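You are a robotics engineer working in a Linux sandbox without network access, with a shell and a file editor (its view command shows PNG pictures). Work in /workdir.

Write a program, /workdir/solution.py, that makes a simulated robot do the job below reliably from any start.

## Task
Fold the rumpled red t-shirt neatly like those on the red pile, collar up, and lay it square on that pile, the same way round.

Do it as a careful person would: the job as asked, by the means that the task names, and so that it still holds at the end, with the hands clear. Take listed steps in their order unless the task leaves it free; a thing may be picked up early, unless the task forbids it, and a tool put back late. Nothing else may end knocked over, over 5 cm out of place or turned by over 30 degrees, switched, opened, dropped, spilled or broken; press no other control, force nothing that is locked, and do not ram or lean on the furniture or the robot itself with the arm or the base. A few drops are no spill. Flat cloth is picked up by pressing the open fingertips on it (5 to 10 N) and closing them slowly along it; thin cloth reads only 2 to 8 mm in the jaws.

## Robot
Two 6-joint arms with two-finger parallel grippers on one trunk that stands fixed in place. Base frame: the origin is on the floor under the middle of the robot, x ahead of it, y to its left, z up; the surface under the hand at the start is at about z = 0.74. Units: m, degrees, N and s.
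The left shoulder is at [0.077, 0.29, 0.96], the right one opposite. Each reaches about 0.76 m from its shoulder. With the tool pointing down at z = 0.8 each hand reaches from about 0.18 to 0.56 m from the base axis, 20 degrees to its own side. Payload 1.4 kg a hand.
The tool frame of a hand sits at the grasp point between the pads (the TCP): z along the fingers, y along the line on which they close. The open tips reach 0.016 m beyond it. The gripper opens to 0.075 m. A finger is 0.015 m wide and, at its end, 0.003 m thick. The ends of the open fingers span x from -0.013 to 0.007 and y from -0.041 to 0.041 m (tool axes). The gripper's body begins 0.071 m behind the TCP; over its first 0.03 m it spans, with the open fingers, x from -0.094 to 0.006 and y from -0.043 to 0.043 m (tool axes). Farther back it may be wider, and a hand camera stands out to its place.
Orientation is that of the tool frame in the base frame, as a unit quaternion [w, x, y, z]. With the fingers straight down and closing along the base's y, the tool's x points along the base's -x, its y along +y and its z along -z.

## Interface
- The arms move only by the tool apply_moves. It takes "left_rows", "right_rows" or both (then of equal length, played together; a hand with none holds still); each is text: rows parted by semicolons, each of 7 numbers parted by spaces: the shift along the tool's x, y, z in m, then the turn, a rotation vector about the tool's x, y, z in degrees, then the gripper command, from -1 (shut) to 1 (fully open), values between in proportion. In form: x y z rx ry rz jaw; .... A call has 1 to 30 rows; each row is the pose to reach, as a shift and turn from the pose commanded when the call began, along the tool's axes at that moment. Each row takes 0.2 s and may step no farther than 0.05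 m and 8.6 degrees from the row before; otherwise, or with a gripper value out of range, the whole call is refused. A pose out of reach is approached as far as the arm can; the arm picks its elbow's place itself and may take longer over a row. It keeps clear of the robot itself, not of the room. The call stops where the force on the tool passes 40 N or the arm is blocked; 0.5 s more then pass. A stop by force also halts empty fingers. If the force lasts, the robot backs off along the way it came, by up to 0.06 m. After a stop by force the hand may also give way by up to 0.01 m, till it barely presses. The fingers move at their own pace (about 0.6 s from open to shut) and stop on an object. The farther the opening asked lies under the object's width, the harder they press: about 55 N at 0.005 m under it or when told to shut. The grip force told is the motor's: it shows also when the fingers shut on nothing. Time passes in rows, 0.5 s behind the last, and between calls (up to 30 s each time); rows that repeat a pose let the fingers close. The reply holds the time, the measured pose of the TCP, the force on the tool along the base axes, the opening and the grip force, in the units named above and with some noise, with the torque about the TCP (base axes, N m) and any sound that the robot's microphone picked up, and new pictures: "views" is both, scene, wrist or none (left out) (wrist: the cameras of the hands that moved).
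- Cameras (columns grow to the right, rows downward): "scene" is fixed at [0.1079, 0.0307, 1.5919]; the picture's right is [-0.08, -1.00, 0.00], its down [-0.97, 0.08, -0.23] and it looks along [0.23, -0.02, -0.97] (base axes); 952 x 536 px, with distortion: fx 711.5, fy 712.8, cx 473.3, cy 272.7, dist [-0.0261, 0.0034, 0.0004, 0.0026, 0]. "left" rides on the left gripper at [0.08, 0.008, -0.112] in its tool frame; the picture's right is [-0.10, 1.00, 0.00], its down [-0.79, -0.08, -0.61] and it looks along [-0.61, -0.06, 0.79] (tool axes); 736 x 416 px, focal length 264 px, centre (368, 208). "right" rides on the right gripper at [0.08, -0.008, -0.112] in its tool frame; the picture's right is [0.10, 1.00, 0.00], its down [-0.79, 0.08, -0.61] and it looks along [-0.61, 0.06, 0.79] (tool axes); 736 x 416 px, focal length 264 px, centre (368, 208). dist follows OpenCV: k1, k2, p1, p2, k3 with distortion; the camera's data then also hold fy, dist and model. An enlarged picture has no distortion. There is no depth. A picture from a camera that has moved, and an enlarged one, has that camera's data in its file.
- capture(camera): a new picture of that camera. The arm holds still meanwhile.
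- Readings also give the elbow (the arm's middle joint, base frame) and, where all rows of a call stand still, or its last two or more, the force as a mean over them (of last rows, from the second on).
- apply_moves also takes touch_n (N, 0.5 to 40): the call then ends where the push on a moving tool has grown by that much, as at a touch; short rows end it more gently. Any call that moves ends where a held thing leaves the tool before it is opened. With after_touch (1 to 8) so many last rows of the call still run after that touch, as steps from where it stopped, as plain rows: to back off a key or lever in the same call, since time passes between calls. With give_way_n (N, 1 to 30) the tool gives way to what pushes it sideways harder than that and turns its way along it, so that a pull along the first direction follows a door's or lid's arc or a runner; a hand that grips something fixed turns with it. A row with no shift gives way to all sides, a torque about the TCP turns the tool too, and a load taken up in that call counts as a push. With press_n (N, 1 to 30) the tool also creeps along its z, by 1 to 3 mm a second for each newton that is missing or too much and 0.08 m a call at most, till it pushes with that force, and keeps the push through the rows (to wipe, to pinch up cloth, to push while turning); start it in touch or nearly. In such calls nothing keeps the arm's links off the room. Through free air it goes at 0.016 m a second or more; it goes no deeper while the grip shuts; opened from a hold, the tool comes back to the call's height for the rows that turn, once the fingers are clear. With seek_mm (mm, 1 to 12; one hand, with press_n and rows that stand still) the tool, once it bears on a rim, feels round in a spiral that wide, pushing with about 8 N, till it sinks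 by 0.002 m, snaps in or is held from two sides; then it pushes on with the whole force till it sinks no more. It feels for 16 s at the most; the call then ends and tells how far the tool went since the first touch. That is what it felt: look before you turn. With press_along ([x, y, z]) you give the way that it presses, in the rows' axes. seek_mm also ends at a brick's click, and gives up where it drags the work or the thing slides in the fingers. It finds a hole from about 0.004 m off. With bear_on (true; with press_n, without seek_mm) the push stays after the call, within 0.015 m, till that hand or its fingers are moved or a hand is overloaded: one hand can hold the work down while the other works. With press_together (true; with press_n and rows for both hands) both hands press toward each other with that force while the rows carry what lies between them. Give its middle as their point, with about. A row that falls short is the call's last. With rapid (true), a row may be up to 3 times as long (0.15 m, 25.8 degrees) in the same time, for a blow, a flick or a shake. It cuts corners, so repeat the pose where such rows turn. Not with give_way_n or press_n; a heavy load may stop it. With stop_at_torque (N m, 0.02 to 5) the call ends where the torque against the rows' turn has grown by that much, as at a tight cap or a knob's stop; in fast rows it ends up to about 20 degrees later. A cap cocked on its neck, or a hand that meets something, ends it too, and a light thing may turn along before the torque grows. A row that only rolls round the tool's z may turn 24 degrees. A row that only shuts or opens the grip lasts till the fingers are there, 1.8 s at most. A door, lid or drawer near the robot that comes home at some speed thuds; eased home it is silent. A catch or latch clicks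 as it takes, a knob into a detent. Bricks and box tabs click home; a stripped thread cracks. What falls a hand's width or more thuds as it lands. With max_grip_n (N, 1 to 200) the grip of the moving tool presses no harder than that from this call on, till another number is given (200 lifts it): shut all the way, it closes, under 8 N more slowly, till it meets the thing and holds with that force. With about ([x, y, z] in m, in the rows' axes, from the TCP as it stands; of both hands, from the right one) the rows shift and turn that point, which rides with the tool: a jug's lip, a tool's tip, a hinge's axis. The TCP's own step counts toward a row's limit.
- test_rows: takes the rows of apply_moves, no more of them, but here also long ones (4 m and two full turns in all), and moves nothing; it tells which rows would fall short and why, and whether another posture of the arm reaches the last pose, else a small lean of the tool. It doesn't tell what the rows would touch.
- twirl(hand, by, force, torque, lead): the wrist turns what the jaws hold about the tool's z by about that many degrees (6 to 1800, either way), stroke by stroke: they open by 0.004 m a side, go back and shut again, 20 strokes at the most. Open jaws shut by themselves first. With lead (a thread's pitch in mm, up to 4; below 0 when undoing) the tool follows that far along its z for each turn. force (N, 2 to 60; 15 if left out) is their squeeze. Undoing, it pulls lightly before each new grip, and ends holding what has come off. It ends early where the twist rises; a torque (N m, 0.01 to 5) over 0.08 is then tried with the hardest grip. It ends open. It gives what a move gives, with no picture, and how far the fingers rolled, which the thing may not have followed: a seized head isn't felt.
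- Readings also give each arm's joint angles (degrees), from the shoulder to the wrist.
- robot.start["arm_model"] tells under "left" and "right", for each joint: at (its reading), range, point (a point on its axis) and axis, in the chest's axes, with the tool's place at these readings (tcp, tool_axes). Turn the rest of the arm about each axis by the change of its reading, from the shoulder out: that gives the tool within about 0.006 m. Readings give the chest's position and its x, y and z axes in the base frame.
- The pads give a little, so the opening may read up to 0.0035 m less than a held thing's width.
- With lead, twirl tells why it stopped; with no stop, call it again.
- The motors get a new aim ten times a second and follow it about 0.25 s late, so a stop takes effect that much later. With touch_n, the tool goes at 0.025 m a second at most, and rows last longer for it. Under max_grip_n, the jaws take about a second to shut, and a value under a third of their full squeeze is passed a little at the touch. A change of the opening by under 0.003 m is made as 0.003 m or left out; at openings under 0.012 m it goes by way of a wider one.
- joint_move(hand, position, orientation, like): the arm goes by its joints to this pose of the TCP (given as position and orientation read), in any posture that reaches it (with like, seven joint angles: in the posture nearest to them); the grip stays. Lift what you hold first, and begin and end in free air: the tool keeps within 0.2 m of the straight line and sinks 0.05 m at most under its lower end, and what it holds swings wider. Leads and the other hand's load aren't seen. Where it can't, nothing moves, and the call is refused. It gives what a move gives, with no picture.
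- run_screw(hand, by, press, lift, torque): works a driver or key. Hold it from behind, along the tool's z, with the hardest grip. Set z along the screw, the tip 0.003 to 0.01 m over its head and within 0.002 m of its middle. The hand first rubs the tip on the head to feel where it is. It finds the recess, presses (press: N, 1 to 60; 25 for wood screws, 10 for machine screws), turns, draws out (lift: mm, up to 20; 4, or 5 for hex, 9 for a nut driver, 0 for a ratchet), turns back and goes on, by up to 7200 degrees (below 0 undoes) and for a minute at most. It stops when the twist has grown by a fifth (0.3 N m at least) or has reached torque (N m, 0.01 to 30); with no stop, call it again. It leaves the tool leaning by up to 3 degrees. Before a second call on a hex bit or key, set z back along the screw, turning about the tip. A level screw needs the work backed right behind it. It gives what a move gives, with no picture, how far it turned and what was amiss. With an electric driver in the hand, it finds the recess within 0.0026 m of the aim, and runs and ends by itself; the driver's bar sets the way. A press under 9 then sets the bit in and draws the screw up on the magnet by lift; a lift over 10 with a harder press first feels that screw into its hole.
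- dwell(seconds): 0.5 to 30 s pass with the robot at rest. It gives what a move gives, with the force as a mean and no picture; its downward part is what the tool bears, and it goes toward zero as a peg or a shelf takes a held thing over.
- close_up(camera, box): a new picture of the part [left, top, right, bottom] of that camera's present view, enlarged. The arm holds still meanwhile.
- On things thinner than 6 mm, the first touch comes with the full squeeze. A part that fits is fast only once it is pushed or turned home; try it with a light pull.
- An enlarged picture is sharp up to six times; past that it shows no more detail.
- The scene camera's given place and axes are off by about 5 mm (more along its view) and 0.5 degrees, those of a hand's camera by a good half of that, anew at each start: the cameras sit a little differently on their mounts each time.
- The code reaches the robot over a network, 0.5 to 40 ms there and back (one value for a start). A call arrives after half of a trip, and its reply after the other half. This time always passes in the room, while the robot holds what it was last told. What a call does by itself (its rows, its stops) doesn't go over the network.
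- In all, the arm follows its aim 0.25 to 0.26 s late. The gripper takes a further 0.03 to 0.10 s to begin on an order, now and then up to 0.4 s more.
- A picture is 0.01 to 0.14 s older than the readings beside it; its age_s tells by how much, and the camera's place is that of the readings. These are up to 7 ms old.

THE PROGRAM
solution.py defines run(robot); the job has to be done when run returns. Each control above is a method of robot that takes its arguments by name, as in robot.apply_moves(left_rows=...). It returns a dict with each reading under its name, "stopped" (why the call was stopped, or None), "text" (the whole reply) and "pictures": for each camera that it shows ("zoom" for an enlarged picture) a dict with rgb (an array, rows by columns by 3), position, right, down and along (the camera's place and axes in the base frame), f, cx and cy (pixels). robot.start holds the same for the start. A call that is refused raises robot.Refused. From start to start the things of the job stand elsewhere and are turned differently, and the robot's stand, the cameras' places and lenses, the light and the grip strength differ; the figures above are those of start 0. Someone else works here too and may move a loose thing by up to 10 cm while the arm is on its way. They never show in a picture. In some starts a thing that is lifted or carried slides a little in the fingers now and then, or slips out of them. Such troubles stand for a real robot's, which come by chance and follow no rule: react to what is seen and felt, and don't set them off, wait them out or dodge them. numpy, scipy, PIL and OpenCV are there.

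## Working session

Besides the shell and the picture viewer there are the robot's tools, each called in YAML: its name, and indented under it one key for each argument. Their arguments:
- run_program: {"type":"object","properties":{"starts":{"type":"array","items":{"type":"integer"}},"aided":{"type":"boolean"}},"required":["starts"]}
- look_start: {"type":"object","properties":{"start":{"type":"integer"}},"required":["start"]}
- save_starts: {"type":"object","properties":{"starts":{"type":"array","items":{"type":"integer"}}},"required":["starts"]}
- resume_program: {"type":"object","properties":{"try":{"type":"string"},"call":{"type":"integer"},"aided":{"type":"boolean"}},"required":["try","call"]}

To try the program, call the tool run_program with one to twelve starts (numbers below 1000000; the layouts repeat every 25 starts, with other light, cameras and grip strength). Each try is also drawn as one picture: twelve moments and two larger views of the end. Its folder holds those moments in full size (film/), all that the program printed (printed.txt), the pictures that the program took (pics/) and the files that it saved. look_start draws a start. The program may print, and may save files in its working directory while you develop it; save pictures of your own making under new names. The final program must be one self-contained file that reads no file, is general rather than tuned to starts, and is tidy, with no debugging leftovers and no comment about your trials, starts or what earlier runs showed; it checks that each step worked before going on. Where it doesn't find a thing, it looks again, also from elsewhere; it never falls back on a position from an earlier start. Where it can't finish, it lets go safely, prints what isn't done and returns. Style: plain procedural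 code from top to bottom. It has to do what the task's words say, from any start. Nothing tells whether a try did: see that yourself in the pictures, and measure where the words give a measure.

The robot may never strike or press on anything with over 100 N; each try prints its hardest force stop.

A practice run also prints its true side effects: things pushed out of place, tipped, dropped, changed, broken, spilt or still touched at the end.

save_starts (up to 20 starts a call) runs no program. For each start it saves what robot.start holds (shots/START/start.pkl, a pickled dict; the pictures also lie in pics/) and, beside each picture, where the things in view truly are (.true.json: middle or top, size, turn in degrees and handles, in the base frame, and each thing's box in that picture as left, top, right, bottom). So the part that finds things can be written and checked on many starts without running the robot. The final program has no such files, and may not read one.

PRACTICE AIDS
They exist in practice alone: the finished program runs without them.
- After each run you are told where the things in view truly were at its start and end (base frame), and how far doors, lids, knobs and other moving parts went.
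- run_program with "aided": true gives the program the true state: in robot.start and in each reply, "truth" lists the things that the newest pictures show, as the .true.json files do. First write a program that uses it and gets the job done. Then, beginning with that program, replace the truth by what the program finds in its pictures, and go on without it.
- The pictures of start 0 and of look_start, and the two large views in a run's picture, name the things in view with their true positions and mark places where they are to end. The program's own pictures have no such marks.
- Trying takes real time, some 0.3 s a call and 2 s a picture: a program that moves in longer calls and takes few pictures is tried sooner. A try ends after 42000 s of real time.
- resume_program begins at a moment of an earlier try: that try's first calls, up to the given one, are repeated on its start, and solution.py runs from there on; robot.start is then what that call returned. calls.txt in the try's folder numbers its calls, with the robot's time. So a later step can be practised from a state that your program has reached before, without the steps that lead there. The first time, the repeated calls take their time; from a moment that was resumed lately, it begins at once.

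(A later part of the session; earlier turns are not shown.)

```bash
cd /workdir && cat src/d_see* src/e_find*
```

```text
# ---------------------------------------------------------------- pictures

def disc(radius):
    return cv2.getStructuringElement(cv2.MORPH_ELLIPSE, (2 * radius + 1, 2 * radius + 1))


def grown(mask, radius):
    return cv2.dilate(mask.astype(np.uint8), disc(radius)) > 0


def shrunk(mask, radius):
    return cv2.erode(mask.astype(np.uint8), disc(radius), borderValue=0) > 0


def patches(mask, least_area):
    """The connected parts of a chart's mask with their holes filled, the largest first."""
    borders = cv2.findContours(mask.astype(np.uint8), cv2.RETR_EXTERNAL, cv2.CHAIN_APPROX_SIMPLE)[0]
    borders = sorted((b for b in borders if cv2.contourArea(b) * CELL**2 > least_area), key=cv2.contourArea)
    return [cv2.fillPoly(np.zeros(mask.shape, np.uint8), [b], 1) > 0 for b in borders[::-1]]


def area(mask):
    return np.count_nonzero(mask) * CELL**2


def value_at(chart, points):
    cells = np.clip(np.rint((points - GRID[0, 0]) / CELL).astype(int), 0, np.array(chart.shape) - 1)
    return chart[cells[..., 0], cells[..., 1]]


def camera_axes(picture):
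    return np.array([picture["right"], picture["down"], picture["along"]])


def project(picture, points):
    """The column, row and depth at which points appear in a picture."""
    x, y, depth = np.moveaxis(((points - picture["position"]) @ camera_axes(picture).T).astype(np.float32), -1, 0)
    x, y = (np.clip(v / np.maximum(depth, 1e-4), -2, 2) for v in (x, y))
    k1, k2, p1, p2, k3 = picture.get("dist", np.zeros(5))
    r = x * x + y * y
    gain = 1 + r * (k1 + r * (k2 + r * k3))
    x, y = x * gain + 2 * p1 * x * y + p2 * (r + 2 * x * x), y * gain + p1 * (r + 2 * y * y) + 2 * p2 * x * y
    return picture["f"] * x + picture["cx"], picture.get("fy", picture["f"]) * y + picture["cy"], depth


def from_above(picture, image, height):
    """An image of the picture's size, charted as if all in it lay at that height over the table."""
    columns, rows, _ = project(picture, np.dstack([GRID, np.full(GRID.shape[:2], TABLE + height)]))
    return cv2.remap(image, columns.astype(np.float32), rows.astype(np.float32), cv2.INTER_NEAREST)


def behind_gripper(column, row, opening):
    """By how many pixels a place in a hand's picture lies within the outline of its own gripper."""
    halves = np.array([-150, 14, 52, 90, 160]) + opening * np.array([-900, 950, 1350, 1700, 700])
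    return np.minimum(np.interp(row, [0, 160, 225, 285, 310], halves) - np.abs(column - 368), row - 160)


def sort_colours(picture, camera):
    """What each pixel shows. The shirt's front is red; its back and its sleeves are pale."""
    red, green, blue = np.moveaxis(np.log(cv2.GaussianBlur(picture["rgb"].astype(np.float32), (0, 0), 1) + 4), -1, 0)
    redness = red - green - 0.55 * (green - blue)
    kinds = np.full(red.shape, OTHER, np.uint8)
    cloth = redness > 0.2 + np.maximum(green - blue - 0.4, 0) + 0.5 * np.maximum(3.4 - red, 0)
    if cloth.any():
        kinds[cloth] = PALE
        level = np.percentile(redness[cloth], 70)
        level = max(level, 0.85 * state["first red"].setdefault(camera, level))
        kinds[cloth & (cv2.blur(redness, (3, 3)) > 0.72 * level)] = RED
    kinds[blue - green > 0.03] = BLUE
    for hand in HANDS:
        if hand == camera:
            kinds[behind_gripper(*np.indices(kinds.shape)[::-1], state["reply"][hand + "_width"]) > 0] = UNSEEN
            continue
        for column, row, depth, radius in zip(*project(picture, arm_shape(hand, measured(hand))[1][0]), RADII):
            if depth > 0.08:
                cv2.circle(kinds, (int(column), int(row)), int(picture["f"] * (radius + 0.012) / depth), UNSEEN, -1)
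    return kinds


def take_picture(camera):
    picture = dict(state["robot"].capture(camera=camera)["pictures"][camera])
    picture["kinds"] = sort_colours(picture, camera)
    if camera == "scene": state["scene"] = {k: v for k, v in picture.items() if k not in ("rgb", "kinds")}  # dbg
    state["last"] = picture  # dbg
    return picture


def chart_of(picture, height=0.006):
    return from_above(picture, picture["kinds"], height)


def overlook(hand, frame, size):
    """A pose from which the hand's camera sees a rectangle on the table, from as nearly above it as it can."""
    place, view, focal = state["mounts"][hand]
    leans = LEANS[length(LEANS) < 65]
    yaws = bearing(hand, frame) + np.arange(-105, 106, 15)
    poses = np.array([(0, 0, 0, yaw, *lean, 0) for yaw in yaws for lean in leans])
    axes = tool_axes(poses)
    marks = out_of(frame, [size * (i, j) for i in np.linspace(-0.5, 0.5, 5) for j in np.linspace(-0.5, 0.5, 5)])
    found = []
    for back, height in ((0, 0.42), (0.07, 0.42), (0.14, 0.4), (0.21, 0.38)):
        eye = np.r_[out_of(frame, [-back, 0]), TABLE + height]
        x, y, depth = np.moveaxis((np.c_[marks, np.full(len(marks), TABLE + 0.04)] - eye) @ axes @ view.T, -1, 0)
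        column, row = 368 + focal * x / np.maximum(depth, 0.01), 208 + focal * y / np.maximum(depth, 0.01)
        free = np.min([-behind_gripper(column, row, 0), row, 416 - row, 350 - np.abs(column - 368)], (0, 2))
        poses[:, :3] = eye - axes @ place
        cost = np.maximum(22 - free, 0) / 5 + np.maximum(0.015 - clearance(hand, poses), 0) * 2000 + back * 15
        cost += length(poses[:, 4:6]) / 60 + np.abs(poses[:, 3] - state[hand][3]) / 200
        found.append((cost.min(), poses[cost.argmin()].copy()))
    return min(found, key=lambda f: f[0])[1]


def edges(mask, seen):
    """The (row, column) places along a mask's edge where both sides are seen, and the way outward at each."""
    soft = cv2.GaussianBlur(mask.astype(np.float32), (0, 0), 1.2)
    at = np.nonzero((soft > 0.5) & ~shrunk(soft > 0.5, 1) & shrunk(seen, 5))
    outward = -unit(np.stack([slope[at] for slope in np.gradient(soft)], -1))
    return np.stack(at, -1) + outward / 2, outward


def corrected(picture, tip, error):
    """A hand's picture with its camera turned about the fingertips and shifted."""
    turn = Rotation.from_rotvec(error[3:]).as_matrix()
    axes = {name: turn @ picture[name] for name in ("right", "down", "along")}
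    return dict(picture, position=tip + turn @ (picture["position"] - tip) + error[:3], **axes)


def landing(picture, pixels):
    """Where the rays through (row, column) places meet cloth that lies on the table."""
    slopes = (pixels[:, ::-1] - [picture["cx"], picture["cy"]]) / picture["f"]
    rays = np.c_[slopes, np.ones(len(slopes))] @ camera_axes(picture)
    return picture["position"][:2] + rays[:, :2] * (picture["position"][2] - TABLE - 0.006) / np.maximum(-rays[:, 2:], 0.01)


def register(hand, picture, chart):
    """Fits the cloth's edges in a hand's picture to the chart: the hand's error, and the share of edges that fit."""
    cells, normals = edges(chart >= PALE, chart != UNSEEN)
    marks = GRID[0, 0] + cells * CELL
    pixels, outward = edges(picture["kinds"] >= PALE, picture["kinds"] != UNSEEN)
    tip, eye = measured(hand)[:3], picture["position"]
    spots = landing(picture, pixels)
    steep = length(spots - eye[:2]) < 2.5 * (eye[2] - TABLE)
    chosen = np.flatnonzero(steep & (inside(state["pile"], FOLDED_SIZE, spots) < -0.06))[::2]
    expected, spread = np.r_[-state["offset"], 0, 0, 0, 0], np.array([state["doubt"]] * 2 + [0.004] + [0.05] * 3)
    if len(chosen) < 30 or len(marks) < 30:
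        return expected, 0
    pixels, outward, error = pixels[chosen], outward[chosen], expected
    tree = cKDTree(np.c_[marks, 0.02 * normals])
    for gate in np.geomspace(0.03, 0.004, 14):
        spots = landing(corrected(picture, tip, error), pixels)
        steps = landing(corrected(picture, tip, error), pixels + outward) - spots
        nearest = tree.query(np.c_[spots, 0.02 * unit(steps)])[1]
        normal, miss = normals[nearest], spots - marks[nearest]
        charted = value_at(chart, spots) != UNSEEN
        slant = np.abs((normal * (spots - eye[:2])).sum(1)) / (eye[2] - TABLE)
        weight = charted * np.sqrt(np.minimum(length(steps), 0.002) / 0.01) / (0.0015 + 0.004 * slant + 0.01 * length(spots - tip[:2]))
        weight /= 1 + (length(miss) / gate) ** 2
        moved = [landing(corrected(picture, tip, error + 1e-4 * e), pixels) - spots for e in np.eye(6)]
        slopes = (np.array(moved) * normal).sum(-1).T / 1e-4
        system = np.vstack([slopes * weight[:, None], np.diag(1 / spread)])
        wanted = np.r_[-(miss * normal).sum(1) * weight, (expected - error) / spread]
        error = error + np.linalg.lstsq(system, wanted, rcond=None)[0]
    return error, np.count_nonzero(charted & (length(miss) < 0.005 + 0.006 * slant)) / max(np.count_nonzero(charted), 30)


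# ---------------------------------------------------------------- the pile and the table

def find_print(chart, garment):
    """The frame of the boat on a garment, at its hull and headed for the collar, and how much of it shows."""
    hulls = patches(garment & (chart == BLUE), 0.0003)
    if not hulls:
        return None, 0
    hull = GRID[hulls[0]]
    white = GRID[garment & (chart == OTHER)] - hull.mean(0)
    white = white[length(white) < 0.09]
    if len(white) < 150:
        return None, 0
    up = np.linalg.eigh(np.cov(hull.T))[1][:, 0]
    up *= np.sign(up @ white.mean(0))
    return np.r_[hull.mean(0), heading(up)], (len(hull) + len(white)) * CELL**2 / PRINT_AREA


def find_pile(picture):
    """The frame of the pile's top shirt as a picture shows it, or None."""
    chart = chart_of(picture, PILE_HEIGHT)
    near = length(GRID - state["pile"][:2]) < 0.22 if "pile" in state else True
    for patch in patches((chart >= PALE) & near, 0.012):
        boat, shown = find_print(chart, patch)
        if shown > 0.75 and area(patch) < 0.055:
            return np.r_[out_of(boat, [HULL_TO_MIDDLE, 0]), boat[2]]
    return None


def follow_pile(scene):
    """Notes where the pile is now, if the scene picture shows it."""
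    pile = find_pile(scene)
    if pile is not None and length((pile - state["pile"]) / [1, 1, 200]) < 0.14:
        state["pile"] = pile


def feel_for_pile():
    """Looks at the pile's print from just above it, and gives its middle as the hands reckon places."""
    pile = state["pile"]
    middle = pile[:2] + state["offset"]
    for _ in range(3):
        wish = np.r_[middle - 0.035 * way(pile[2]), TABLE + PILE_HEIGHT + 0.045, pile[2], 0, 0, 0]
        travel(stance({"right": wish})[0])
        chart = chart_of(take_picture("right"), PILE_HEIGHT)
        hulls = patches((chart == BLUE) & (length(GRID - middle + HULL_TO_MIDDLE * way(pile[2])) < 0.1), 0.0002)
        if not hulls:
            break
        guess, middle = middle, GRID[hulls[0]].mean(0) + HULL_TO_MIDDLE * way(pile[2])
        dbg("pile felt", guess, middle, area(hulls[0]), (chart[grown(hulls[0], 2)] == UNSEEN).any())  # dbg
        if not (chart[grown(hulls[0], 2)] == UNSEEN).any():
            break
    return middle


def search_pile(scene):
    """Looks with the hands' cameras at places beside the shirt that the scene camera misses."""
    chart = chart_of(scene)
    cloth = patches(chart >= PALE, 0.012)
    centre = GRID[cloth[0] if cloth else chart != UNSEEN].mean(0)
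    places = [centre + reach * way(angle) for angle, reach in ((-90, 0.3), (0, 0), (-45, 0.3), (90, 0.3), (45, 0.3))]
    for place in sorted(places, key=lambda p: (chart[length(GRID - p) < 0.16] != UNSEEN).all()):
        hand = "left" if place[1] > 0.1 else "right"
        travel({hand: overlook(hand, np.r_[place, bearing(hand, place)], np.array([0.26, 0.3]))})
        pile = find_pile(take_picture(hand))
        dbg("search", place, pile)  # dbg
        if pile is not None:
            return pile
        park()
    return None


def find_table(scene, guess):
    """Fits the table's outline, which is brighter than what surrounds it, near a guess."""
    bright = np.log(cv2.GaussianBlur(scene["rgb"].astype(np.float32), (0, 0), 1.5)[..., :2].mean(-1) + 20)
    chart = chart_of(scene, 0)
    usable = shrunk((chart != UNSEEN) & (chart != RED), 6) & ((GRID[..., 0] > 0.235) | (np.abs(GRID[..., 1]) > 0.52))
    slopes = np.stack(np.gradient(from_above(scene, bright, 0)), -1)
    usable &= length(slopes) > 0.008
    places, slopes = GRID[usable], slopes[usable] / np.maximum(length(slopes[usable]), 0.03)[:, None]
    shifts = np.arange(-0.14, 0.14, 0.004)
    found = []
    for angle in guess[2] + np.arange(-9, 9.1, 0.5):
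        frame = np.r_[guess[:2], angle]
        at, rise = into(frame, places), slopes @ way([angle, angle + 90]).T
        score, shift = 0, np.zeros(2)
        for axis in (0, 1):
            votes = -60 * np.abs(shifts[1:] - 0.002)
            for side in (1, -1):
                weights = np.maximum(-side * rise[:, axis] - np.abs(rise[:, 1 - axis]), 0)
                weights *= np.abs(at[:, 1 - axis]) < TABLE_SIZE[1 - axis] / 2
                counts = np.histogram(at[:, axis] - side * TABLE_SIZE[axis] / 2, shifts, weights=weights)[0]
                votes = votes + np.convolve(counts, [0.25, 0.5, 0.25], "same")
            score, shift[axis] = score + votes.max(), shifts[votes.argmax()] + 0.002
        found.append((score, np.r_[out_of(frame, shift), angle]))
    return max(found, key=lambda f: f[0])[1]


def survey():
    """Finds the pile and the table that it lies on."""
    park()
    scene = take_picture("scene")
    pile = seen_from_above = find_pile(scene)
    if pile is None:
        pile = search_pile(scene)
    if pile is None:
        return False
    state["pile"] = pile
    state["table"] = find_table(scene, np.r_[out_of(pile, PILE_TO_TABLE_MIDDLE), pile[2]])
    if seen_from_above is None:
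        pile[2] = state["table"][2]
        pile[:2] = feel_for_pile()
        state["table"] = find_table(scene, np.r_[out_of(pile, PILE_TO_TABLE_MIDDLE), pile[2]])
    in_view = from_above(scene, np.ones(scene["kinds"].shape, np.uint8), 0)
    state["in view"] = CELL * (cv2.distanceTransform(in_view, cv2.DIST_L2, 3) - cv2.distanceTransform(1 - in_view, cv2.DIST_L2, 3))
    dbg("pile", pile, "table", state["table"], into(state["table"], pile[:2]))  # dbg
    return True


# ---------------------------------------------------------------- the shirt

def chart_beside_pile(picture):
    """A chart of the table in which the pile, and what it hides, counts as unseen."""
    chart, eye = chart_of(picture), picture["position"]
    for height in (0, PILE_HEIGHT):
        on_sight_line = GRID + (eye[:2] - GRID) * height / (eye[2] - TABLE)
        chart[inside(state["pile"], FOLDED_SIZE, on_sight_line) > -0.012] = UNSEEN
    return chart


def look():
    """Charts the shirt with the arms out of the way. A hand's camera adds what the scene camera misses."""
    park()
    scene = take_picture("scene")
    if not state["covered"]:
        follow_pile(scene)
    chart = chart_beside_pile(scene)
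    on_table = inside(state["table"], TABLE_SIZE, GRID)
    for looks in range(3):
        found = patches(grown(shrunk((chart >= BLUE) & (on_table > -0.02), 1), 1) & grown(chart >= PALE, 8), 0.012)
        hidden = (chart == UNSEEN) & (on_table > 0.01) & (inside(state["pile"], FOLDED_SIZE, GRID) < -0.05)
        missing = GRID[hidden & grown(found[0], 2)] if found else GRID[shrunk(hidden, 25) & (GRID[..., 0] > 0.2)]
        if len(missing) < 50 or looks == 2:
            break
        place = missing[length(missing - missing[0]) < 0.35].mean(0)
        hand = "left" if place[1] > 0 else "right"
        travel({hand: overlook(hand, np.r_[place, bearing(hand, place)], np.array([0.22, 0.22]))})
        picture = take_picture(hand)
        error, fit = register(hand, picture, chart)
        dbg("filled in", hand, place, error[:3], np.degrees(error[3:]).round(1), round(fit, 2))  # dbg
        chart = np.where(chart == UNSEEN, chart_beside_pile(corrected(picture, measured(hand)[:3], error)), chart)
    keep("look", chart=chart, mask=found[0] if found else None)  # dbg
    return describe(chart, found[0]) if found else None


def section(places, axis, at):
    """Where places begin and end along the line on which the coordinate of that axis has this value."""
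    on_line = places[np.abs(places[:, axis] - at) < 0.003, 1 - axis]
    return np.array([on_line.min() - 0.001, on_line.max() + 0.001]) if len(on_line) else np.zeros(2)


def describe(chart, mask):
    """The shirt's outline and pale parts. Where its front shows, also its frame: the hull, the way to the neck."""
    pale = [GRID[patch] for patch in patches(grown(shrunk(mask & (chart == PALE), 2), 2), 0.0002)]
    shirt = {"chart": chart, "mask": mask, "points": GRID[mask], "pale": pale, "frame": None, "neck": None}
    boat, shown = find_print(chart, mask)
    if shown < 0.45:
        return shirt
    necks = [part for part in pale if length(into(boat, part.mean(0)) - [0.16, 0]) < 0.05 and len(part) < 1000]
    if necks:
        shirt["neck"] = necks[0].mean(0)
        shirt["pale"] = [part for part in pale if part is not necks[0]]
    return dict(shirt, frame=boat)


def straightened(shirt, stations):
    """A frame along the middle of the shirt's outline at these distances ahead of the hull, and the shirt in it."""
    frame = shirt["frame"]
    for _ in range(2):
        places = into(frame, shirt["points"])
        slope, aside = np.polyfit(stations, [section(places, 0, at).mean() for at in stations], 1)
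        frame = np.r_[out_of(frame, [0, aside]), frame[2] + np.degrees(np.arctan(slope))]
    return frame, into(frame, shirt["points"])
```

```bash
cd /workdir && cat src/f_plan*; cat /tmp/j.py; cat dev/build.sh; cat dev/ed.py; cat dev/mocks.sh
```

```text
# ---------------------------------------------------------------- where to lay the shirt

def lack(room, scale=0.012):
    """A cost that is small where there is room to spare and grows fast where it is lacking."""
    return (1.5 * np.logaddexp(0, -room / scale)) ** 2


def reach_cost(hand, points, height=0.0, yaw=None):
    """How hard it is to get the fingertips to places. With a yaw, they are to pinch there."""
    radius = length(points - BASE[hand][:2])
    cost = lack(radius - 0.14 - 0.15 * height) + lack(points[..., 0] - 0.205)
    if yaw is None:
        return cost + lack(0.755 - np.hypot(radius, TABLE + height - BASE[hand][2])) + lack(from_wall(points) - 0.005)
    askew = np.abs(wrap(yaw - bearing(hand, points), 180))
    cost += np.min([(turn / 25) ** 2 + lack(0.535 + 0.125 * np.cos(np.radians(askew - turn)) - radius) for turn in (0, 15, 30, 45)], 0)
    cost += lack(-inside(state["pile"], FOLDED_SIZE, points) - 0.035) + lack(inside(state["table"], TABLE_SIZE, points) - 0.015)
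    return cost + lack(from_wall(points) - 0.07 - 0.05 * np.abs(np.sin(np.radians(yaw - state["table"][2]))))


def pair_cost(left, right, height=0.0, yaw=None):
    """The same for both hands, each of which has to stay on its own side of the other's arm."""
    cost, crossed = 0, True
    for hand, own, other in (("left", left, right), ("right", right, left)):
        along, between = unit(own - BASE[hand][:2]), other - own
        aside = SIDE[hand] * (along[..., 1] * between[..., 0] - along[..., 0] * between[..., 1])
        beyond = np.maximum((along * between).sum(-1), 0)
        cost = cost + reach_cost(hand, own, height, yaw) + lack(np.hypot(aside, beyond) - np.minimum(0.15, 0.7 * length(between)))
        crossed = crossed & (aside < 0)
    return cost + 100 * crossed


def frame_between(points):
    """The frame midway between the hands' places that has the left one to its left."""
    return np.r_[(points["left"][:2] + points["right"][:2]) / 2, wrap(heading(points["left"] - points["right"]) - 90)]


def berth():
    """Where the pile has to lie for the left hand to reach its far edge: where it is, or farther to the left."""
    pile, shifts = state["pile"], np.arange(0, 0.26, 0.01)
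    corners = out_of(pile, np.c_[np.full(len(shifts), ONTO_PILE[0][0]), shifts + 0.05])
    radii = length(corners - BASE["left"][:2])
    return np.r_[out_of(pile, [0, shifts[np.argmin(np.abs(radii - 0.74))] * (radii[0] > 0.783)]), pile[2]]


def plan(start, lay, side, next_grips, upper="left"):
    """The frame in which to end a lay, so that the shirt lies free, in view and in reach for a next grip, and its cost."""
    frames = np.mgrid[0.21:0.74:0.015, -0.36:0.5:0.02, -97.5:98:7.5].reshape(3, -1).T
    frames = frames[inside(state["table"], TABLE_SIZE, frames[:, :2]) > 0]
    ahead, aside = side * way(frames[:, 2]), way(frames[:, 2] + 90)
    turn = np.abs(wrap(frames[:, 2] - start[2]))
    cost = (turn / 90) ** 2 + lack(100 - turn, 8)
    for toward, height, _ in (lay["path"][0], max(lay["path"][1:]), lay["path"][-1]):
        middle = frames[:, :2] + toward * ahead
        cost += pair_cost(middle + lay["span"] / 2 * aside, middle - lay["span"] / 2 * aside, height)
    frames, ahead, aside, cost = (values[cost < cost.min() + 25] for values in (frames, ahead, aside, cost))
    places = [frames[:, :2] + toward * ahead + left * aside for toward, left in lay["covers"]]
    middle = np.mean(places, 0)
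    cost += (length(middle - state["table"][:2]) / 0.25) ** 2
    pile = state["pile"]
    if lay is TO_AND_FRO:
        pile = berth()
        collar = frames[:, 2] + 90 * SIDE[upper]
        askew, roll = np.abs(wrap(collar - pile[2])), np.abs(wrap(collar - 90 - bearing("right", middle)))
        cost += (askew / 40) ** 2 + lack(112 - askew, 5) + np.minimum(((roll - 108) / 12) ** 2, 3)
        cost += lack(0.56 - length(middle + 0.12 * way(collar - 90) - BASE["right"][:2]))
    for place in places:
        on_pile = np.maximum(*inside(pile, FOLDED_SIZE, np.array([place, (place + middle) / 2])))
        cost += np.minimum(lack(-on_pile - 0.015), 5 + 250 * np.maximum(on_pile, 0) if lay in (BY_CORNERS, BY_CUFFS, BY_RIM) else 60)
        cost += lack(from_wall(place) - 0.01)
        cost += 0.3 * lack(inside(state["table"], TABLE_SIZE, place)) + 0.03 * lack(value_at(state["in view"], place), 0.03)
    choices = []
    for grips in next_grips:
        left, right = (frames[:, :2] + toward * ahead + left * aside for toward, left in grips[:2])
        choices.append(1.5 * pair_cost(left, right, 0, frames[:, 2] + side * grips[2]))
    cost += np.min(choices, 0) if choices else 0
    dbg("plan", start, "->", frames[cost.argmin()], "side", side, "cost", cost.min().round(1))  # dbg
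    return frames[cost.argmin()], cost.min()


def assign(pairs, yaw=None):
    """Of pairs of places, the easiest to pinch, shared out among the hands, and its cost."""
    choices = [dict(zip(HANDS, pair[::order])) for pair in pairs for order in (1, -1)]
    costs = [pair_cost(c["left"], c["right"], 0, frame_between(c)[2] if yaw is None else yaw) for c in choices]
    return choices[int(np.argmin(costs))], min(costs)


# ---------------------------------------------------------------- taking the shirt up and laying it down

def grip_stance(points, yaw, opening, later, give=20, inward=(0, 0), floor=0):
    """Pinching poses at the places, each hand that way round which also suits the later (frame, height, span)s, and their cost."""
    middle = np.mean(list(points.values()), 0)
    leans = {hand: lean * unit(middle - points[hand]) for hand, lean in zip(points, inward)}
    found = []
    for flips in np.ndindex(*[2] * len(points)):
        yaws = {hand: yaw + 180 * flip for hand, flip in zip(points, flips)}
        goals, strain = stance({h: pose_at(points[h], floor, yaws[h], opening, leans[h]) for h in points}, level=True, give=give)
        cost = strain
        for frame, height, span in later if strain < 80 else ():
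            twists = {hand: yaws[hand] - frame_between(points)[2] for hand in HANDS}
            cost += 0.5 * min(stance(side_by_side(frame, height, span, twists), give=give)[1], 60)
        found.append((cost + 100 * (strain >= 80), strain, goals))
    cost, strain, goals = min(found, key=lambda f: f[0])
    dbg("stance", {h: g[3:6].round() for h, g in goals.items()}, [(round(float(f[0])), round(float(f[1]))) for f in found])  # dbg
    return goals if strain < 55 else None, cost


def aim(chart, points, goals):
    """Hovers over the goals and corrects their places and tilts by the hands' own pictures. Fails if the shirt has been moved."""
    hovers = {hand: pose_at(points[hand], 0.06, goal[3], goal[6]) for hand, goal in goals.items()}
    if len(hovers) == 2:
        across = points["left"] - points["right"]
        for hand in HANDS:
            hovers[hand][:2] += SIDE[hand] * max(0.11 - length(across) / 2, 0) * unit(across)
    if not travel(stance(hovers)[0]):
        return False
    offsets = {}
    for hand in goals:
        picture = take_picture(hand)
        error, fit = register(hand, picture, chart)
        keep("aim", hand=hand, picture=picture, chart=chart, point=points[hand])  # dbg
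        dbg("register", hand, "offset", -error[:3], np.degrees(error[3:]).round(1), "fit", round(fit, 2))  # dbg
        if fit > 0.55 and length(error[:2] + state["offset"]) < 0.05:
            offsets[hand] = -error[:2]
            yaw = goals[hand][3]
            goals[hand][4:6] -= np.clip(0.8 * np.degrees(error[3:5]) @ way(yaw), -4, 4) * way(yaw + 90)
    state["misfits"] = 0 if offsets else state["misfits"] + 1
    if offsets:
        state["offset"] = state["offset"] + np.clip(np.mean(list(offsets.values()), 0) - state["offset"], -state["doubt"], state["doubt"])
        state["doubt"] = max(0.7 * state["doubt"], 0.006)
    for hand, goal in goals.items():
        state["bias"][hand][:2] = np.clip(offsets.get(hand, state["offset"]) - state["offset"], -0.015, 0.015)
        goal[:2] = points[hand] + state["offset"] + state["bias"][hand][:2] - 0.00015 * goal[4:6]
    return state["misfits"] != 1


def gather(goals, middle, needs):
    """Pinches till each hand holds the thickness of cloth that it needs. After a miss, a hand tries nearer to the cloth's middle."""
    hands = list(goals)
    move(raised(goals, 0.05))
    for tries_left in (2, 1, 0):
        for hand, height in pinch(goals, 16 if max(needs.values()) > TWO_LAYERS else 10).items():
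            state["bias"][hand][2] = np.clip(1.4 * (height - 0.004), -0.01, 0.014) if height < 0.025 else 0
        move(raised(goals, 0.025, 0))
        goals = {h: goals[h] for h in goals if not holds(h) or state["reply"][h + "_width"] < needs[h]}
        if not goals or not tries_left:
            break
        for hand, goal in goals.items():
            goal[:2] += 0.007 * (not holds(hand)) * unit(middle - goal[:2])
            goal[6] = min(goal[6] + 0.01, 0.06)
        move(raised(goals, 0.012, 0), raised(goals, 0.018, 0.03), raised(goals, 0.026))
    return all(map(holds, hands))


def grasp(shirt, points, goals, **needs):
    """Takes the shirt at the places, and tells whether the hands hold it."""
    if goals is None or not (aim(shirt["chart"], points, goals) or any(map(holds, HANDS))):
        return False
    return gather(goals, shirt["points"].mean(0), {hand: needs.get(hand, EMPTY_JAWS) for hand in goals})


def side_by_side(frame, height, span, twists, rise=0.0):
    """Wished poses for hands that hold cloth on either side of a frame, the left one higher by the rise.

    Each hand makes up for its own bias, as it was seen and felt at its last pinch.
    """
    wishes = {}
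    for hand, side in SIDE.items():
        wishes[hand] = pose_at(out_of(frame, [0, side * span / 2]), height + side * rise / 2, frame[2] + twists[hand])
        wishes[hand][:3] += state["bias"][hand]
    return wishes


def ahead_of(frame, by):
    return np.r_[out_of(frame, [by, 0]), frame[2]]


def hold():
    """The frame between the hands, their distance and their yaws in that frame."""
    points = {hand: state[hand][:2] - state["offset"] - state["bias"][hand][:2] for hand in HANDS}
    frame = frame_between(points)
    return frame, length(points["left"] - points["right"]), {hand: state[hand][3] - frame[2] for hand in HANDS}


def along(path, end, side, span, twists):
    """The legs of a move along a lay's path."""
    return stances(side_by_side(ahead_of(end, side * toward), height, span, twists, rise) for toward, height, rise in path)


def hang_and_lay(lay, end, side):
    """Lifts the shirt till it hangs taut between the hands, and draws it onto the table along the lay's path."""
    start, span, twists = hold()
    toward, height, rise = lay["path"][0]
    top = ahead_of(end, side * toward)
    span = max(span, 0.335) if lay is BY_CORNERS else span + 0.01 * (lay is TO_AND_FRO)
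    halfway = start + np.r_[(top - start)[:2], wrap(top[2] - start[2])] / 2
    wishes = [side_by_side(halfway, 0.58 * height, span, twists), side_by_side(top, height, span, twists, rise)]
    if move(*stances(wishes)) and all(map(holds, HANDS)):
        span = tauten(lay["span"] + 0.01 * (lay is not BY_CORNERS))
    legs = along(lay["path"], end, side, span, twists)
    legs[:0] = legs[:1] * 3
    if any(map(holds, HANDS)) and not move(*legs) and any(map(holds, HANDS)) and state["left"][2] > TABLE + 0.1:
        move(*legs)


def relay(shirt, points, yaw, opening, lay, side, end, **needs):
    """Takes the shirt up at two places and lays it down anew. Tells whether the hands could get to them."""
    later = [(ahead_of(end, side * toward), height, lay["span"]) for toward, height, _ in (lay["path"][0], lay["path"][-1])]
    goals = grip_stance(points, yaw, opening, later)[0]
    if goals is None:
        return False
    if lay is TO_AND_FRO:
        # Fingers that lean across the fold line clamp the cloth behind their tips.
        points = {hand: points[hand] + 0.0005 * (goals[hand][4:6] @ way(yaw + 90)) * way(yaw + 90) for hand in HANDS}
    if grasp(shirt, points, goals, **needs):
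        hang_and_lay(lay, end, side)
    let_go()
    return True


def trailing_side(points, shirt):
    """On which side of the line between the hands most of the shirt lies: 1 beyond it, -1 before it."""
    return 1 if into(frame_between(points), shirt["points"].mean(0))[0] > 0 else -1

import glob,pickle,sys,numpy as np,os
sys.path.insert(0,'/workdir'); import solution as S
S.dbg=lambda *a: print(*[np.round(x) if isinstance(x,np.ndarray) else x for x in a])
for f in sorted(glob.glob('/workdir/runs/04[568]_*/k*final.pkl')):
    k=pickle.load(open(f,'rb')); S.state.update(k['state']); print(f.split('start')[1][:5],end=' '); S.judge(k['before'],k['after'])
for f in sorted(glob.glob('/workdir/runs/04[68]_*/k*laid.pkl')):
    k=pickle.load(open(f,'rb')); S.state.update(k['state']); print(f.split('start')[1],[S.front_marks(S.chart_of(k['scene'],S.PILE_HEIGHT+h),k['pile']) for h in (0.012,0.022)])
#!/bin/bash
cd /workdir; cat src/?_*.py > solution.py
def sub(f,*pairs):
    import glob
    f=glob.glob(f'/workdir/src/{f}_*.py')[0]; s=open(f).read()
    for a,b in zip(pairs[::2],pairs[1::2]):
        assert s.count(a)==1,(f,s.count(a),a); s=s.replace(a,b)
    open(f,'w').write(s)
def fn(name,text):
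    "replace function"
    import glob,re
    for f in glob.glob('/workdir/src/?_*.py'):
        s=open(f).read(); m=re.search(rf'^def {name}\(.*?(?=\n+^\S|\n*\Z)',s,re.S|re.M)
        if m:
            open(f,'w').write(s[:m.start()]+text.strip('\n')+s[m.end():] if text else s[:m.start()]+s[m.end():].lstrip('\n')); return
    raise KeyError(name)
#!/bin/bash
cd /workdir; dev/build.sh; (python3 dev/mock.py $1 > /tmp/o1 2>&1 & python3 dev/mock.py $2 >/tmp/o2 2>&1; wait); cat /tmp/o1 /tmp/o2 | sed 's/array//g; s/  */ /g' | grep -v -E "${3:-XXX}"
```

```bash
cd /workdir && cat src/g_steps*
```

```text
# ---------------------------------------------------------------- opening the shirt

def cuff_of(shirt, sleeve):
    """Where to pinch a sleeve: a little within its outermost corner."""
    corner = sleeve[np.argmax(length(sleeve - shirt["points"].mean(0)))]
    return corner + 0.033 * unit(unit(sleeve.mean(0) - corner) + unit(shirt["points"].mean(0) - corner))


def rim_of(shirt, angle):
    """Where to pinch the shirt's outermost part in a direction."""
    corner = shirt["points"][np.argmax(shirt["points"] @ way(angle))]
    return corner + 0.021 * unit(shirt["points"][length(shirt["points"] - corner) < 0.05].mean(0) - corner)


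def open_heap(shirt):
    """Draws aside the cloth that covers a peeping cuff, takes that cuff as well, and spreads the shirt by the two."""
    if area(shirt["mask"]) > 0.05 or not shirt["pale"] or len(shirt["pale"][0]) > 900 or len(state["steps"]) > 1:
        return False
    park()
    peeping = shirt["pale"][0].mean(0)
    outward = heading(peeping - shirt["points"].mean(0))
    cover = rim_of(shirt, outward + 42)
    dbg("OPEN HEAP", outward, cover)  # dbg
    if grasp(shirt, {"right": cover}, grip_stance({"right": cover}, outward + 67, 0.03, ())[0]):
        angles = outward + np.arange(100, 161, 10)
        ends = cover + 0.19 * way(angles)
        end = ends[np.argmin(reach_cost("right", ends, 0.1) + lack(ends[:, 0] - 0.25) + np.arange(len(ends)) * 0.15)]
        yaw = state["right"][3]
        move(raised(present(["right"]), 0.058), stance({"right": pose_at(end, 0.103, yaw - 40)})[0])
        chart = chart_beside_pile(take_picture("scene"))
        found = patches((chart >= PALE) & (length(GRID - peeping) < 0.25), 0.008)
        shirt = describe(chart, found[0]) if found else None
        keep("look", chart=chart, mask=found[0] if found else None)  # dbg
        if holds("right") and shirt and shirt["pale"]:
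            cuff = cuff_of(shirt, shirt["pale"][0])
            if grasp(shirt, {"left": cuff}, grip_stance({"left": cuff}, outward + 12, 0.03, ())[0]):
                hang_and_lay(BY_CORNERS, plan(hold()[0], BY_CORNERS, 1, [((0, 0.18), (0.3, -0.01), 55)])[0], 1)
    let_go()
    return True


def spread_by_cuffs(shirt):
    """Hangs the shirt by its cuffs, or by a shoulder whose sleeve is hidden, and lays it down with its front up."""
    frame = shirt["frame"]
    if frame is None:
        return False
    sleeves = [[part for part in shirt["pale"] if 400 < len(part) < 4000
                and length(into(frame, part.mean(0)) - [0.07, 0.17 * side]) < 0.1] for side in (1, -1)]
    if not all(sleeves) and shirt["neck"] is None:
        return False
    cuffs = [cuff_of(shirt, parts[0]) if parts else rim_of(shirt, frame[2] + turn) for parts, turn in zip(sleeves, (55, -55))]
    points, cost = assign([cuffs])
    dbg("CUFFS", points, cost, list(map(len, sleeves)))  # dbg
    if cost > 45:
        return False
    side, lay = -1 if points["left"] is cuffs[0] else 1, BY_CUFFS if all(sleeves) else BY_RIM
    for hand, point in points.items():
        point -= max(length(point + state["offset"] - BASE[hand][:2]) - 0.645, 0) * way(bearing(hand, point))
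    start = frame_between(points)
    end = plan(start, lay, side, [((0.27, 0.14), (0.27, -0.14), 0)])[0]
    return relay(shirt, points, start[2] - 0.4 * np.clip(start[2], -60, 60), 0.035, lay, side, end)


def smooth_by_hem(shirt):
    """Hangs the shirt by the corners of its hem, which lays it down flat."""
    if shirt["frame"] is None:
        return False
    frame, places = straightened(shirt, np.arange(-0.17, -0.02, 0.02))
    if not all(0.26 < np.ptp(section(places, 0, at)) < 0.35 for at in (-0.18, -0.12, -0.06)):
        return False
    corners = []
    for side in (1, -1):
        at = section(places, 1, side * 0.12)[0] + 0.021
        corners.append(out_of(frame, [at, side * (max(side * section(places, 0, at)) - 0.014)]))
    points, cost = assign([corners])
    dbg("HEM", points, cost)  # dbg
    if cost > 30 or length(corners[0] - corners[1]) < 0.21:
        return False
    lines = [((0.37, side * 0.08), (0, side * 0.085))[::order] + (0,) for side in (1, -1) for order in (1, -1)]
    side = trailing_side(points, shirt)
    return relay(shirt, points, frame[2], 0.045, BY_HEM, side, plan(frame_between(points), BY_HEM, side, lines)[0],
                 left=HEM_LAYERS, right=HEM_LAYERS)


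def shake_out(shirt):
    """Hangs a shirt of no known shape by two places of its rim, and turns it over if it lies open with its back up.

    What trails farthest after a lay is a corner. Hung by corner after corner, the shirt falls open.
    """
    rim = [rim_of(shirt, angle) for angle in range(0, 360, 15)]
    last, corner = state["shaken"] if state["steps"][-1:] == [shake_out] else (None, None)
    back_up = area(shirt["mask"]) > 0.095 and sum(map(len, shirt["pale"])) > 0.8 * len(shirt["points"])
    choices = []
    for i, j in zip(*np.triu_indices(len(rim), 1)):
        points, cost = assign([(rim[i], rim[j])])
        cost -= 80 * min(length(rim[i] - rim[j]), 0.27)
        cost -= 60 * abs(into(frame_between(points), shirt["points"].mean(0))[0]) * (3 if back_up else 1)
        old, new = sorted(HANDS, key=lambda hand: 0 if last is None else into(last, points[hand])[0])
        if last is not None:
            cost += 30 * min(length(points[old] - corner), 0.15) * (not back_up) - 90 * into(last, points[new])[0]
        choices.append((cost, points, new))
    for _, points, new in sorted(choices, key=lambda choice: choice[0])[:40:8]:
        dbg("SHAKE", points, new, back_up, area(shirt["mask"]))  # dbg
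        start, side = frame_between(points), trailing_side(points, shirt) * (-1 if back_up else 1)
        end = plan(start, BY_RIM, side, [((0, k * 0.17), (0.3, 0))[::k] + (k * 60,) for k in (1, -1)])[0]
        state["shaken"] = end + [0, 0, 90 - 90 * side], out_of(end, [0, SIDE[new] * 0.17])
        if relay(shirt, points, start[2], 0.03, BY_RIM, side, end):
            return True
    return False


# ---------------------------------------------------------------- folding it

def fold_line(places, neck, side):
    """Where to pinch shoulder and hem on one side of the shirt, if that side lies open all along."""
    rims = np.array([max(side * section(places, 0, at)) - side * neck[1] for at in (0.13, -0.03, -0.09, -0.15, -0.21)])
    shoulder, hem = neck[1] + side * (SIDE_FOLD + np.array([0, rims[-1] - HALF_BODY + 0.002]))
    line = np.array([(section(places, 1, shoulder)[1] - 0.019, shoulder), (section(places, 1, hem)[0] + 0.022, hem)])
    dbg("line?", side, rims, line.ravel())  # dbg
    straight = np.ptp(rims[1:]) < 0.022 and abs(rims[1:].mean() - HALF_BODY) < 0.025
    return line if straight and rims[0] > 0.12 and line[0, 0] - line[1, 0] > 0.34 else None


def fold_sides(shirt):
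    """Hangs a shirt that lies at its full length from one fold line and lays it to and fro, which turns both sides under."""
    if shirt["neck"] is None:
        return False
    frame, places = straightened(shirt, np.arange(-0.19, -0.02, 0.02))
    neck = into(frame, shirt["neck"])
    dbg("flat?", neck, np.array([np.ptp(section(places, 0, at)) for at in (-0.2, -0.14, -0.08, -0.03)]))  # dbg
    if neck[0] < 0.14 or abs(neck[1]) > 0.05 or any(abs(into(frame, part.mean(0))[1]) < 0.06 for part in shirt["pale"] if len(part) > 600):
        return False
    choices = []
    for line in (fold_line(places, neck, side) for side in (1, -1)):
        for upper, lower in (HANDS, HANDS[::-1]) if line is not None else ():
            points = dict(zip((upper, lower), out_of(frame, line)))
            cost = pair_cost(points["left"], points["right"], 0, frame[2])
            if cost > 35:
                continue
            side = trailing_side(points, shirt)
            grips = [((0.03, 0), (0.13, 0))[::side * SIDE[upper]] + (0,)]
            end, trouble = plan(frame_between(points), TO_AND_FRO, side, grips, upper)
            choices.append((cost + trouble, points, side, end, {lower: TWO_LAYERS}))
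            dbg("SIDES", frame, points, cost, trouble)  # dbg
    choices.sort(key=lambda choice: choice[0])
    return any(relay(shirt, points, frame[2], 0.038, TO_AND_FRO, side, end, **needs) for _, points, side, end, needs in choices)


def as_strip(shirt, leeway):
    """The frame in the middle of the last fold, and the width there, if the shirt lies as a strip with its neck in the middle."""
    if shirt["neck"] is None:
        return None
    frame, places = straightened(shirt, np.arange(-0.2, 0.13, 0.02))
    widths = np.array([np.ptp(section(places, 0, at)) for at in np.arange(-0.22, 0.12, 0.03)])
    ends, neck = section(places, 1, 0), into(frame, shirt["neck"])
    dbg("strip?", frame, shirt["frame"], "widths", widths, "ends", ends, "neck", neck, [len(p) for p in shirt["pale"]])  # dbg
    if np.abs(widths - STRIP_WIDTH).max() > 0.035 or abs(neck[1]) > leeway or ends[0] > -0.225:
        return None
    across = section(places, 0, LAST_FOLD)
    return np.r_[out_of(frame, [LAST_FOLD, across.mean()]), frame[2]], np.ptp(across)


# ---------------------------------------------------------------- laying it on the pile

def slide_pile(goal):
    """Pushes the pile sideways to the goal, with both fingertips against its lowest shirt."""
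    pile = np.r_[state["pile"][:2], goal[2]]
    shift = into(pile, goal[:2])[1]
    if abs(shift) < 0.025:
        return True
    side = np.sign(shift)
    edge = -side * (FOLDED_SIZE[1] / 2 + 0.006) - 0.007
    push = pile[2] + 90 * side
    poses = [{"right": np.r_[out_of(pile, [0.008, edge + at]) + state["offset"], TABLE + height, wrap(push + 180), (28 if side < 0 else 8) * way(push), 0.075]}
             for at, height in ((-0.035 * side, 0.09), (-0.03 * side, 0.015), (shift, 0.015), (shift - 0.04 * side, 0.03))]
    dbg("SLIDE", pile, shift)  # dbg
    travel(poses[0])
    del state["pile"]
    move(poses[1], dict(poses[2], step=0.015), poses[2])
    went = into(pile, measured("right")[:2] - state["offset"])[1] - edge
    state["pile"] = np.r_[out_of(pile, [0, side * max(side * went, 0)]), pile[2]]
    park(poses[3:])
    follow_pile(take_picture("scene"))
    dbg("slid", state["pile"], into(goal, state["pile"][:2]))  # dbg
    return abs(into(goal, state["pile"][:2])[1]) < 0.04


def within_reach(frame, height, span):
    """The frame, drawn back by up to 0.04 m till both hands reach."""
    for back in np.arange(0, 0.041, 0.004):
        wishes = side_by_side(ahead_of(frame, -back), height, span, dict.fromkeys(HANDS, 0))
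        if all(length(wishes[hand][:3] - BASE[hand]) < 0.776 for hand in HANDS):
            break
    return ahead_of(frame, -back)


def over_pile(target, span):
    """The (frame, height, span)s of the lay onto the pile, whose frame as the hands reckon is the target."""
    pile = target - np.r_[state["offset"], 0]
    return [(within_reach(ahead_of(pile, ahead), height, span), height, span) for ahead, height in ONTO_PILE]


def front_marks(chart, frame):
    """How far ahead the neck lies in a frame about the chest, and how far aside the neck and the tip of the sails."""
    necks = patches((chart == PALE) & (length(GRID - out_of(frame, [0.08, 0])) < 0.075), 0.0003)
    if not necks or (chart[grown(necks[0], 2)] == UNSEEN).any():
        return None
    neck = into(frame, GRID[necks[0]]).mean(0)
    white = into(frame, GRID[(chart == OTHER) & (length(GRID - out_of(frame, neck - [0.078, 0])) < 0.045)])
    tip = white[white[:, 0] > white[:, 0].max() - 0.015].mean(0) if len(white) > 10 else neck
    return np.array([neck[0], (neck[1] + tip[1]) / 2])


def across_strip(fold, width):
    """The places and poses for pinching the strip on its last fold, so that the jaws catch the turned-under sides too.

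    These sides hang straight when they are held near their middles, so the hands go as far in as there is room for
    them. They keep farther apart if the strip has to be turned far, since their fingers then twist the cloth.
    """
    choices = []
    for inset in np.arange(0.03, 0.054 - 0.00013 * abs(wrap(fold[2] - state["pile"][2])), 0.005):
        span = width - 2 * inset
        points = {hand: out_of(fold, [0, SIDE[hand] * span / 2]) for hand in HANDS}
        goals, cost = grip_stance(points, fold[2] + 90, 0.075, over_pile(berth(), span)[::4], 6, (30, 10))
        choices.append((cost + 1000 * (goals is None) - 2000 * inset, points, goals))
    dbg("insets", [round(c[0]) for c in choices])  # dbg
    return min(choices, key=lambda choice: choice[0])[1:]


def carrying(path, twists, leans):
    """The legs of a move through (frame, height, span)s on which the hands keep their yaws and leans toward the cloth."""
    all_wishes = [side_by_side(frame, height, span, twists) for frame, height, span in path]
    for wishes, (frame, _, _) in zip(all_wishes, path):
        for hand in HANDS:
            wishes[hand][4:6] = out_of(np.r_[0, 0, frame[2]], leans[hand])
    return stances(all_wishes, 6)


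def carry_to_pile(shirt, points, goals, target):
    """Lifts the strip across its middle, so that it hangs doubled, and lays it on the pile, collar first."""
    dbg("ONTO PILE", frame_between(points), target)  # dbg
    wanted = [0.076, into(frame_between(points), (shirt["neck"] + shirt["frame"][:2]) / 2)[1] - 0.003]
    if not grasp(shirt, points, goals, left=THREE_LAYERS, right=THREE_LAYERS):
        return False
    start, _, twists = hold()
    span = length(between(*map(measured, HANDS))[:2]) + 0.001 + 0.00012 * abs(target[2] - start[2])
    leans = {hand: into(np.r_[0, 0, start[2]], state[hand][4:6]) + [20, 0] for hand in HANDS}
    lift = [(start, 0.03, span), (start, 0.25, span), ((start + ahead_of(target, ONTO_PILE[0][0])) / 2, 0.28, span)]
    legs = carrying(lift + over_pile(target, span), twists, leans)
    if not (move(*legs[1:4]) and all(map(holds, HANDS))):
        if any(map(holds, HANDS)):
            move(*legs[2::-1])
        return False
    legs = legs[3:]
    for tries_left in (2, 1, 0):
        move(*legs)
        marks = front_marks(chart_of(take_picture("scene"), PILE_HEIGHT + 0.022), state["pile"])
        keep("laid", scene=state["last"], pile=state["pile"])  # dbg
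        dbg("marks", marks, "wanted", wanted)  # dbg
        if marks is None or np.abs(marks - wanted).max() < 0.013 or not tries_left or not all(map(holds, HANDS)):
            break
        move(*legs[::-1])
        target = np.r_[out_of(target, np.clip(0.8 * (wanted - marks), -0.03, 0.03)), target[2]]
        legs = carrying(over_pile(target, span), twists, leans)
    return True


def outline_on_pile(picture, frame, height):
    """What a picture shows around the pile, and the mask of the cloth there."""
    chart = chart_of(picture, height)
    found = patches((chart >= PALE) & (inside(frame, FOLDED_SIZE, GRID) > -0.06), 0.01)
    return chart, found[0] if found else inside(frame, FOLDED_SIZE, GRID) > -0.1


def judge(before, after):
    """Compares pictures of the pile without and with the shirt, taken from the same place.

    Gives the worst miss of size, place or shape, and where the shirt's fold lies in the pile's frame.
    """
    frame = find_pile(before)
    frame = state["pile"] if frame is None else frame
    bare = into(frame, GRID[outline_on_pile(before, frame, PILE_HEIGHT - 0.008)[1]])
    bare = bare[np.abs(bare[:, 1]) < min(bare[:, 1].max() + 0.01, 0.001 - bare[:, 1].min())]
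    middle, scale = (bare.min(0) + bare.max(0)) / 2, np.clip(FOLDED_SIZE / np.ptp(bare, axis=0), 0.9, 1.1)
    chart, mask = outline_on_pile(after, frame, PILE_HEIGHT + 0.012)
    grid = (into(frame, GRID) - middle) * scale
    places, hull = grid[mask], grid[mask & (chart == BLUE)]
    low, high = np.percentile(places, [0.1, 99.9], axis=0)
    fold = np.array([low[0], section(places, 0, low[0] + 0.04).mean()])
    necks = patches(grown(shrunk(mask & (chart == PALE), 2), 2) & (length(grid - [0.08, 0]) < 0.07), 0.0002)
    if not necks or len(hull) < 60:
        return 1.0, fold
    neck = grid[necks[0]]
    sides = np.median([section(places, 0, at) for at in np.arange(-0.08, 0.08, 0.01)], 0)
    sticks_out, squeezed = max(sides[0] - low[1], high[1] - sides[1]), max(0.07 - np.ptp(neck[:, 1]), 0)
    misses = np.abs(np.r_[high - low - FOLDED_SIZE, low + FOLDED_SIZE / 2, high - FOLDED_SIZE / 2, sticks_out / 0.6, squeezed,
                          neck.mean(0) - [0.083, 0], 0.8 * (np.median(hull, 0) + [0.072, 0])])
    dbg("JUDGE size", (high - low) * 1000, "low", low * 1000, "high", high * 1000, "out", round(sticks_out * 1000), "neck", neck.mean(0) * 1000, round(np.ptp(neck[:, 1]) * 1000), "hull", np.median(hull, 0) * 1000, "miss", round(misses.max() * 1000), scale * 100)  # dbg
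    return misses.max(), fold


def lay_on_pile(shirt, points, goals):
    """Brings the pile within reach and the strip onto it. Gives by how much the result misses, if it got there."""
    slide_pile(berth())
    post = {"right": overlook("right", state["pile"], FOLDED_SIZE + 0.06)}
    travel(post)
    before = take_picture("right")
    target = np.r_[(feel_for_pile() + state["pile"][:2] + state["offset"] / 2) / 2, state["pile"][2] - 1]
    state["covered"] = carry_to_pile(shirt, points, goals, target)
    let_go()
    if not state["covered"]:
        return None
    state["extra"]["zoom"] = zoom(out_of(state["pile"], [(a, b) for a in (-0.14, 0.14) for b in (-0.13, 0.13)]))  # dbg
    travel(post)
    after = take_picture("right")
    keep("final", before=before, after=after, **state.pop("extra"))  # dbg
    miss, fold = judge(before, after)
    state["fold"] = np.r_[out_of(target, np.clip(fold, [-0.12, -0.03], [-0.1, 0.03])), target[2]]
    return miss


def take_off_pile():
    """Takes the folded shirt by its fold and lays it on the table again."""
    fold = state["fold"] - np.r_[state["offset"], 0]
    points = {hand: out_of(fold, [0.028, SIDE[hand] * 0.055]) for hand in HANDS}
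    dbg("TAKE OFF", fold)  # dbg
    end = plan(frame_between(points), BY_FOLD, 1, [((0.2, 0.06), (0.2, -0.06), 90)])[0]
    goals = grip_stance(points, fold[2] + 90, 0.05, [(end, 0.02, 0.11)], inward=(30, 10), floor=PILE_HEIGHT)[0]
    if goals and travel(stance(raised(goals, 0.06))[0]) and gather(goals, out_of(fold, [0.2, 0]), dict.fromkeys(HANDS, TWO_LAYERS)):
        hang_and_lay(BY_FOLD, end, 1)
        state["covered"] = False
    let_go()
    return not state["covered"]


# ---------------------------------------------------------------- the whole job

def fold_and_stack():
    """Works on the shirt till it lies neatly on the pile. Gives what is left undone, or None."""
    for rounds in range(MOST_ROUNDS):
        shirt = look() or look()
        if time.time() - T0 > 8000: return "time"  # dbg
        if shirt is None:
            return "the shirt was not found on the table"
        leeway = TOLERANCE * min(0.76 + 0.016 * rounds, 1)
        steps = [step for step in (lay_on_pile, fold_sides, smooth_by_hem, spread_by_cuffs, open_heap) if state["steps"][-3:].count(step) < 2]
        strip = lay_on_pile in steps and as_strip(shirt, leeway)
        points, goals = across_strip(*strip) if strip else (None, None)
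        if goals is None:
            state["steps"].append(next((step for step in steps + [shake_out] if step is not lay_on_pile and step(shirt)), None))
            if state["steps"][-2:] == [None, None]:
                return "the shirt lies out of the hands' reach"
            continue
        state["extra"] = {"strip zoom": zoom(shirt["points"]), "fold": strip[0]}  # dbg
        state["steps"].append(lay_on_pile)
        miss = lay_on_pile(shirt, points, goals)
        if miss is None:
            continue
        if miss <= leeway:
            return None
        if time.time() - T0 > 7000: return "time"  # dbg
        if rounds > MOST_ROUNDS - 8 or not (take_off_pile() or take_off_pile()):
            return None if miss <= TOLERANCE else "the shirt is on the pile, but does not lie neatly"
    return "the shirt is not folded and lies on the table"


def run(robot):
    state.clear()
    state.update({"robot": robot, "reply": robot.start, "offset": np.zeros(2), "bias": {hand: np.zeros(3) for hand in HANDS},
                  "doubt": 0.015, "misfits": 0, "mounts": {}, "first red": {}, "covered": False, "steps": []})
    for hand in HANDS:
        state[hand] = measured(hand)
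        picture, axes = robot.start["pictures"][hand], tool_axes(state[hand])[0]
        state["mounts"][hand] = (picture["position"] - state[hand][:3]) @ axes, camera_axes(picture) @ axes, picture["f"]
    if not survey():
        print("Not done: the pile of folded shirts was not found.")
        return
    home = state["pile"]
    slides = length(berth() - home) > 0
    undone = fold_and_stack()
    if slides and not (slide_pile(home) or slide_pile(home)):
        print("Not done: the pile is not back in its place.")
    park()
    print(f"Not done: {undone}." if undone else "Done: the shirt lies folded on the pile.")
def zoom(points):  # dbg
    c, r, _ = project(state["scene"], np.c_[points, np.full(len(points), 0.77)])  # dbg
    box = [int(max(c.min() - 10, 0)), int(max(r.min() - 10, 0)), int(min(c.max() + 10, 951)), int(min(r.max() + 10, 535))]  # dbg
    if box[2] - box[0] > 60 and box[3] - box[1] > 60: return dict(state["robot"].close_up(camera="scene", box=box)["pictures"]["zoom"])  # dbg
```

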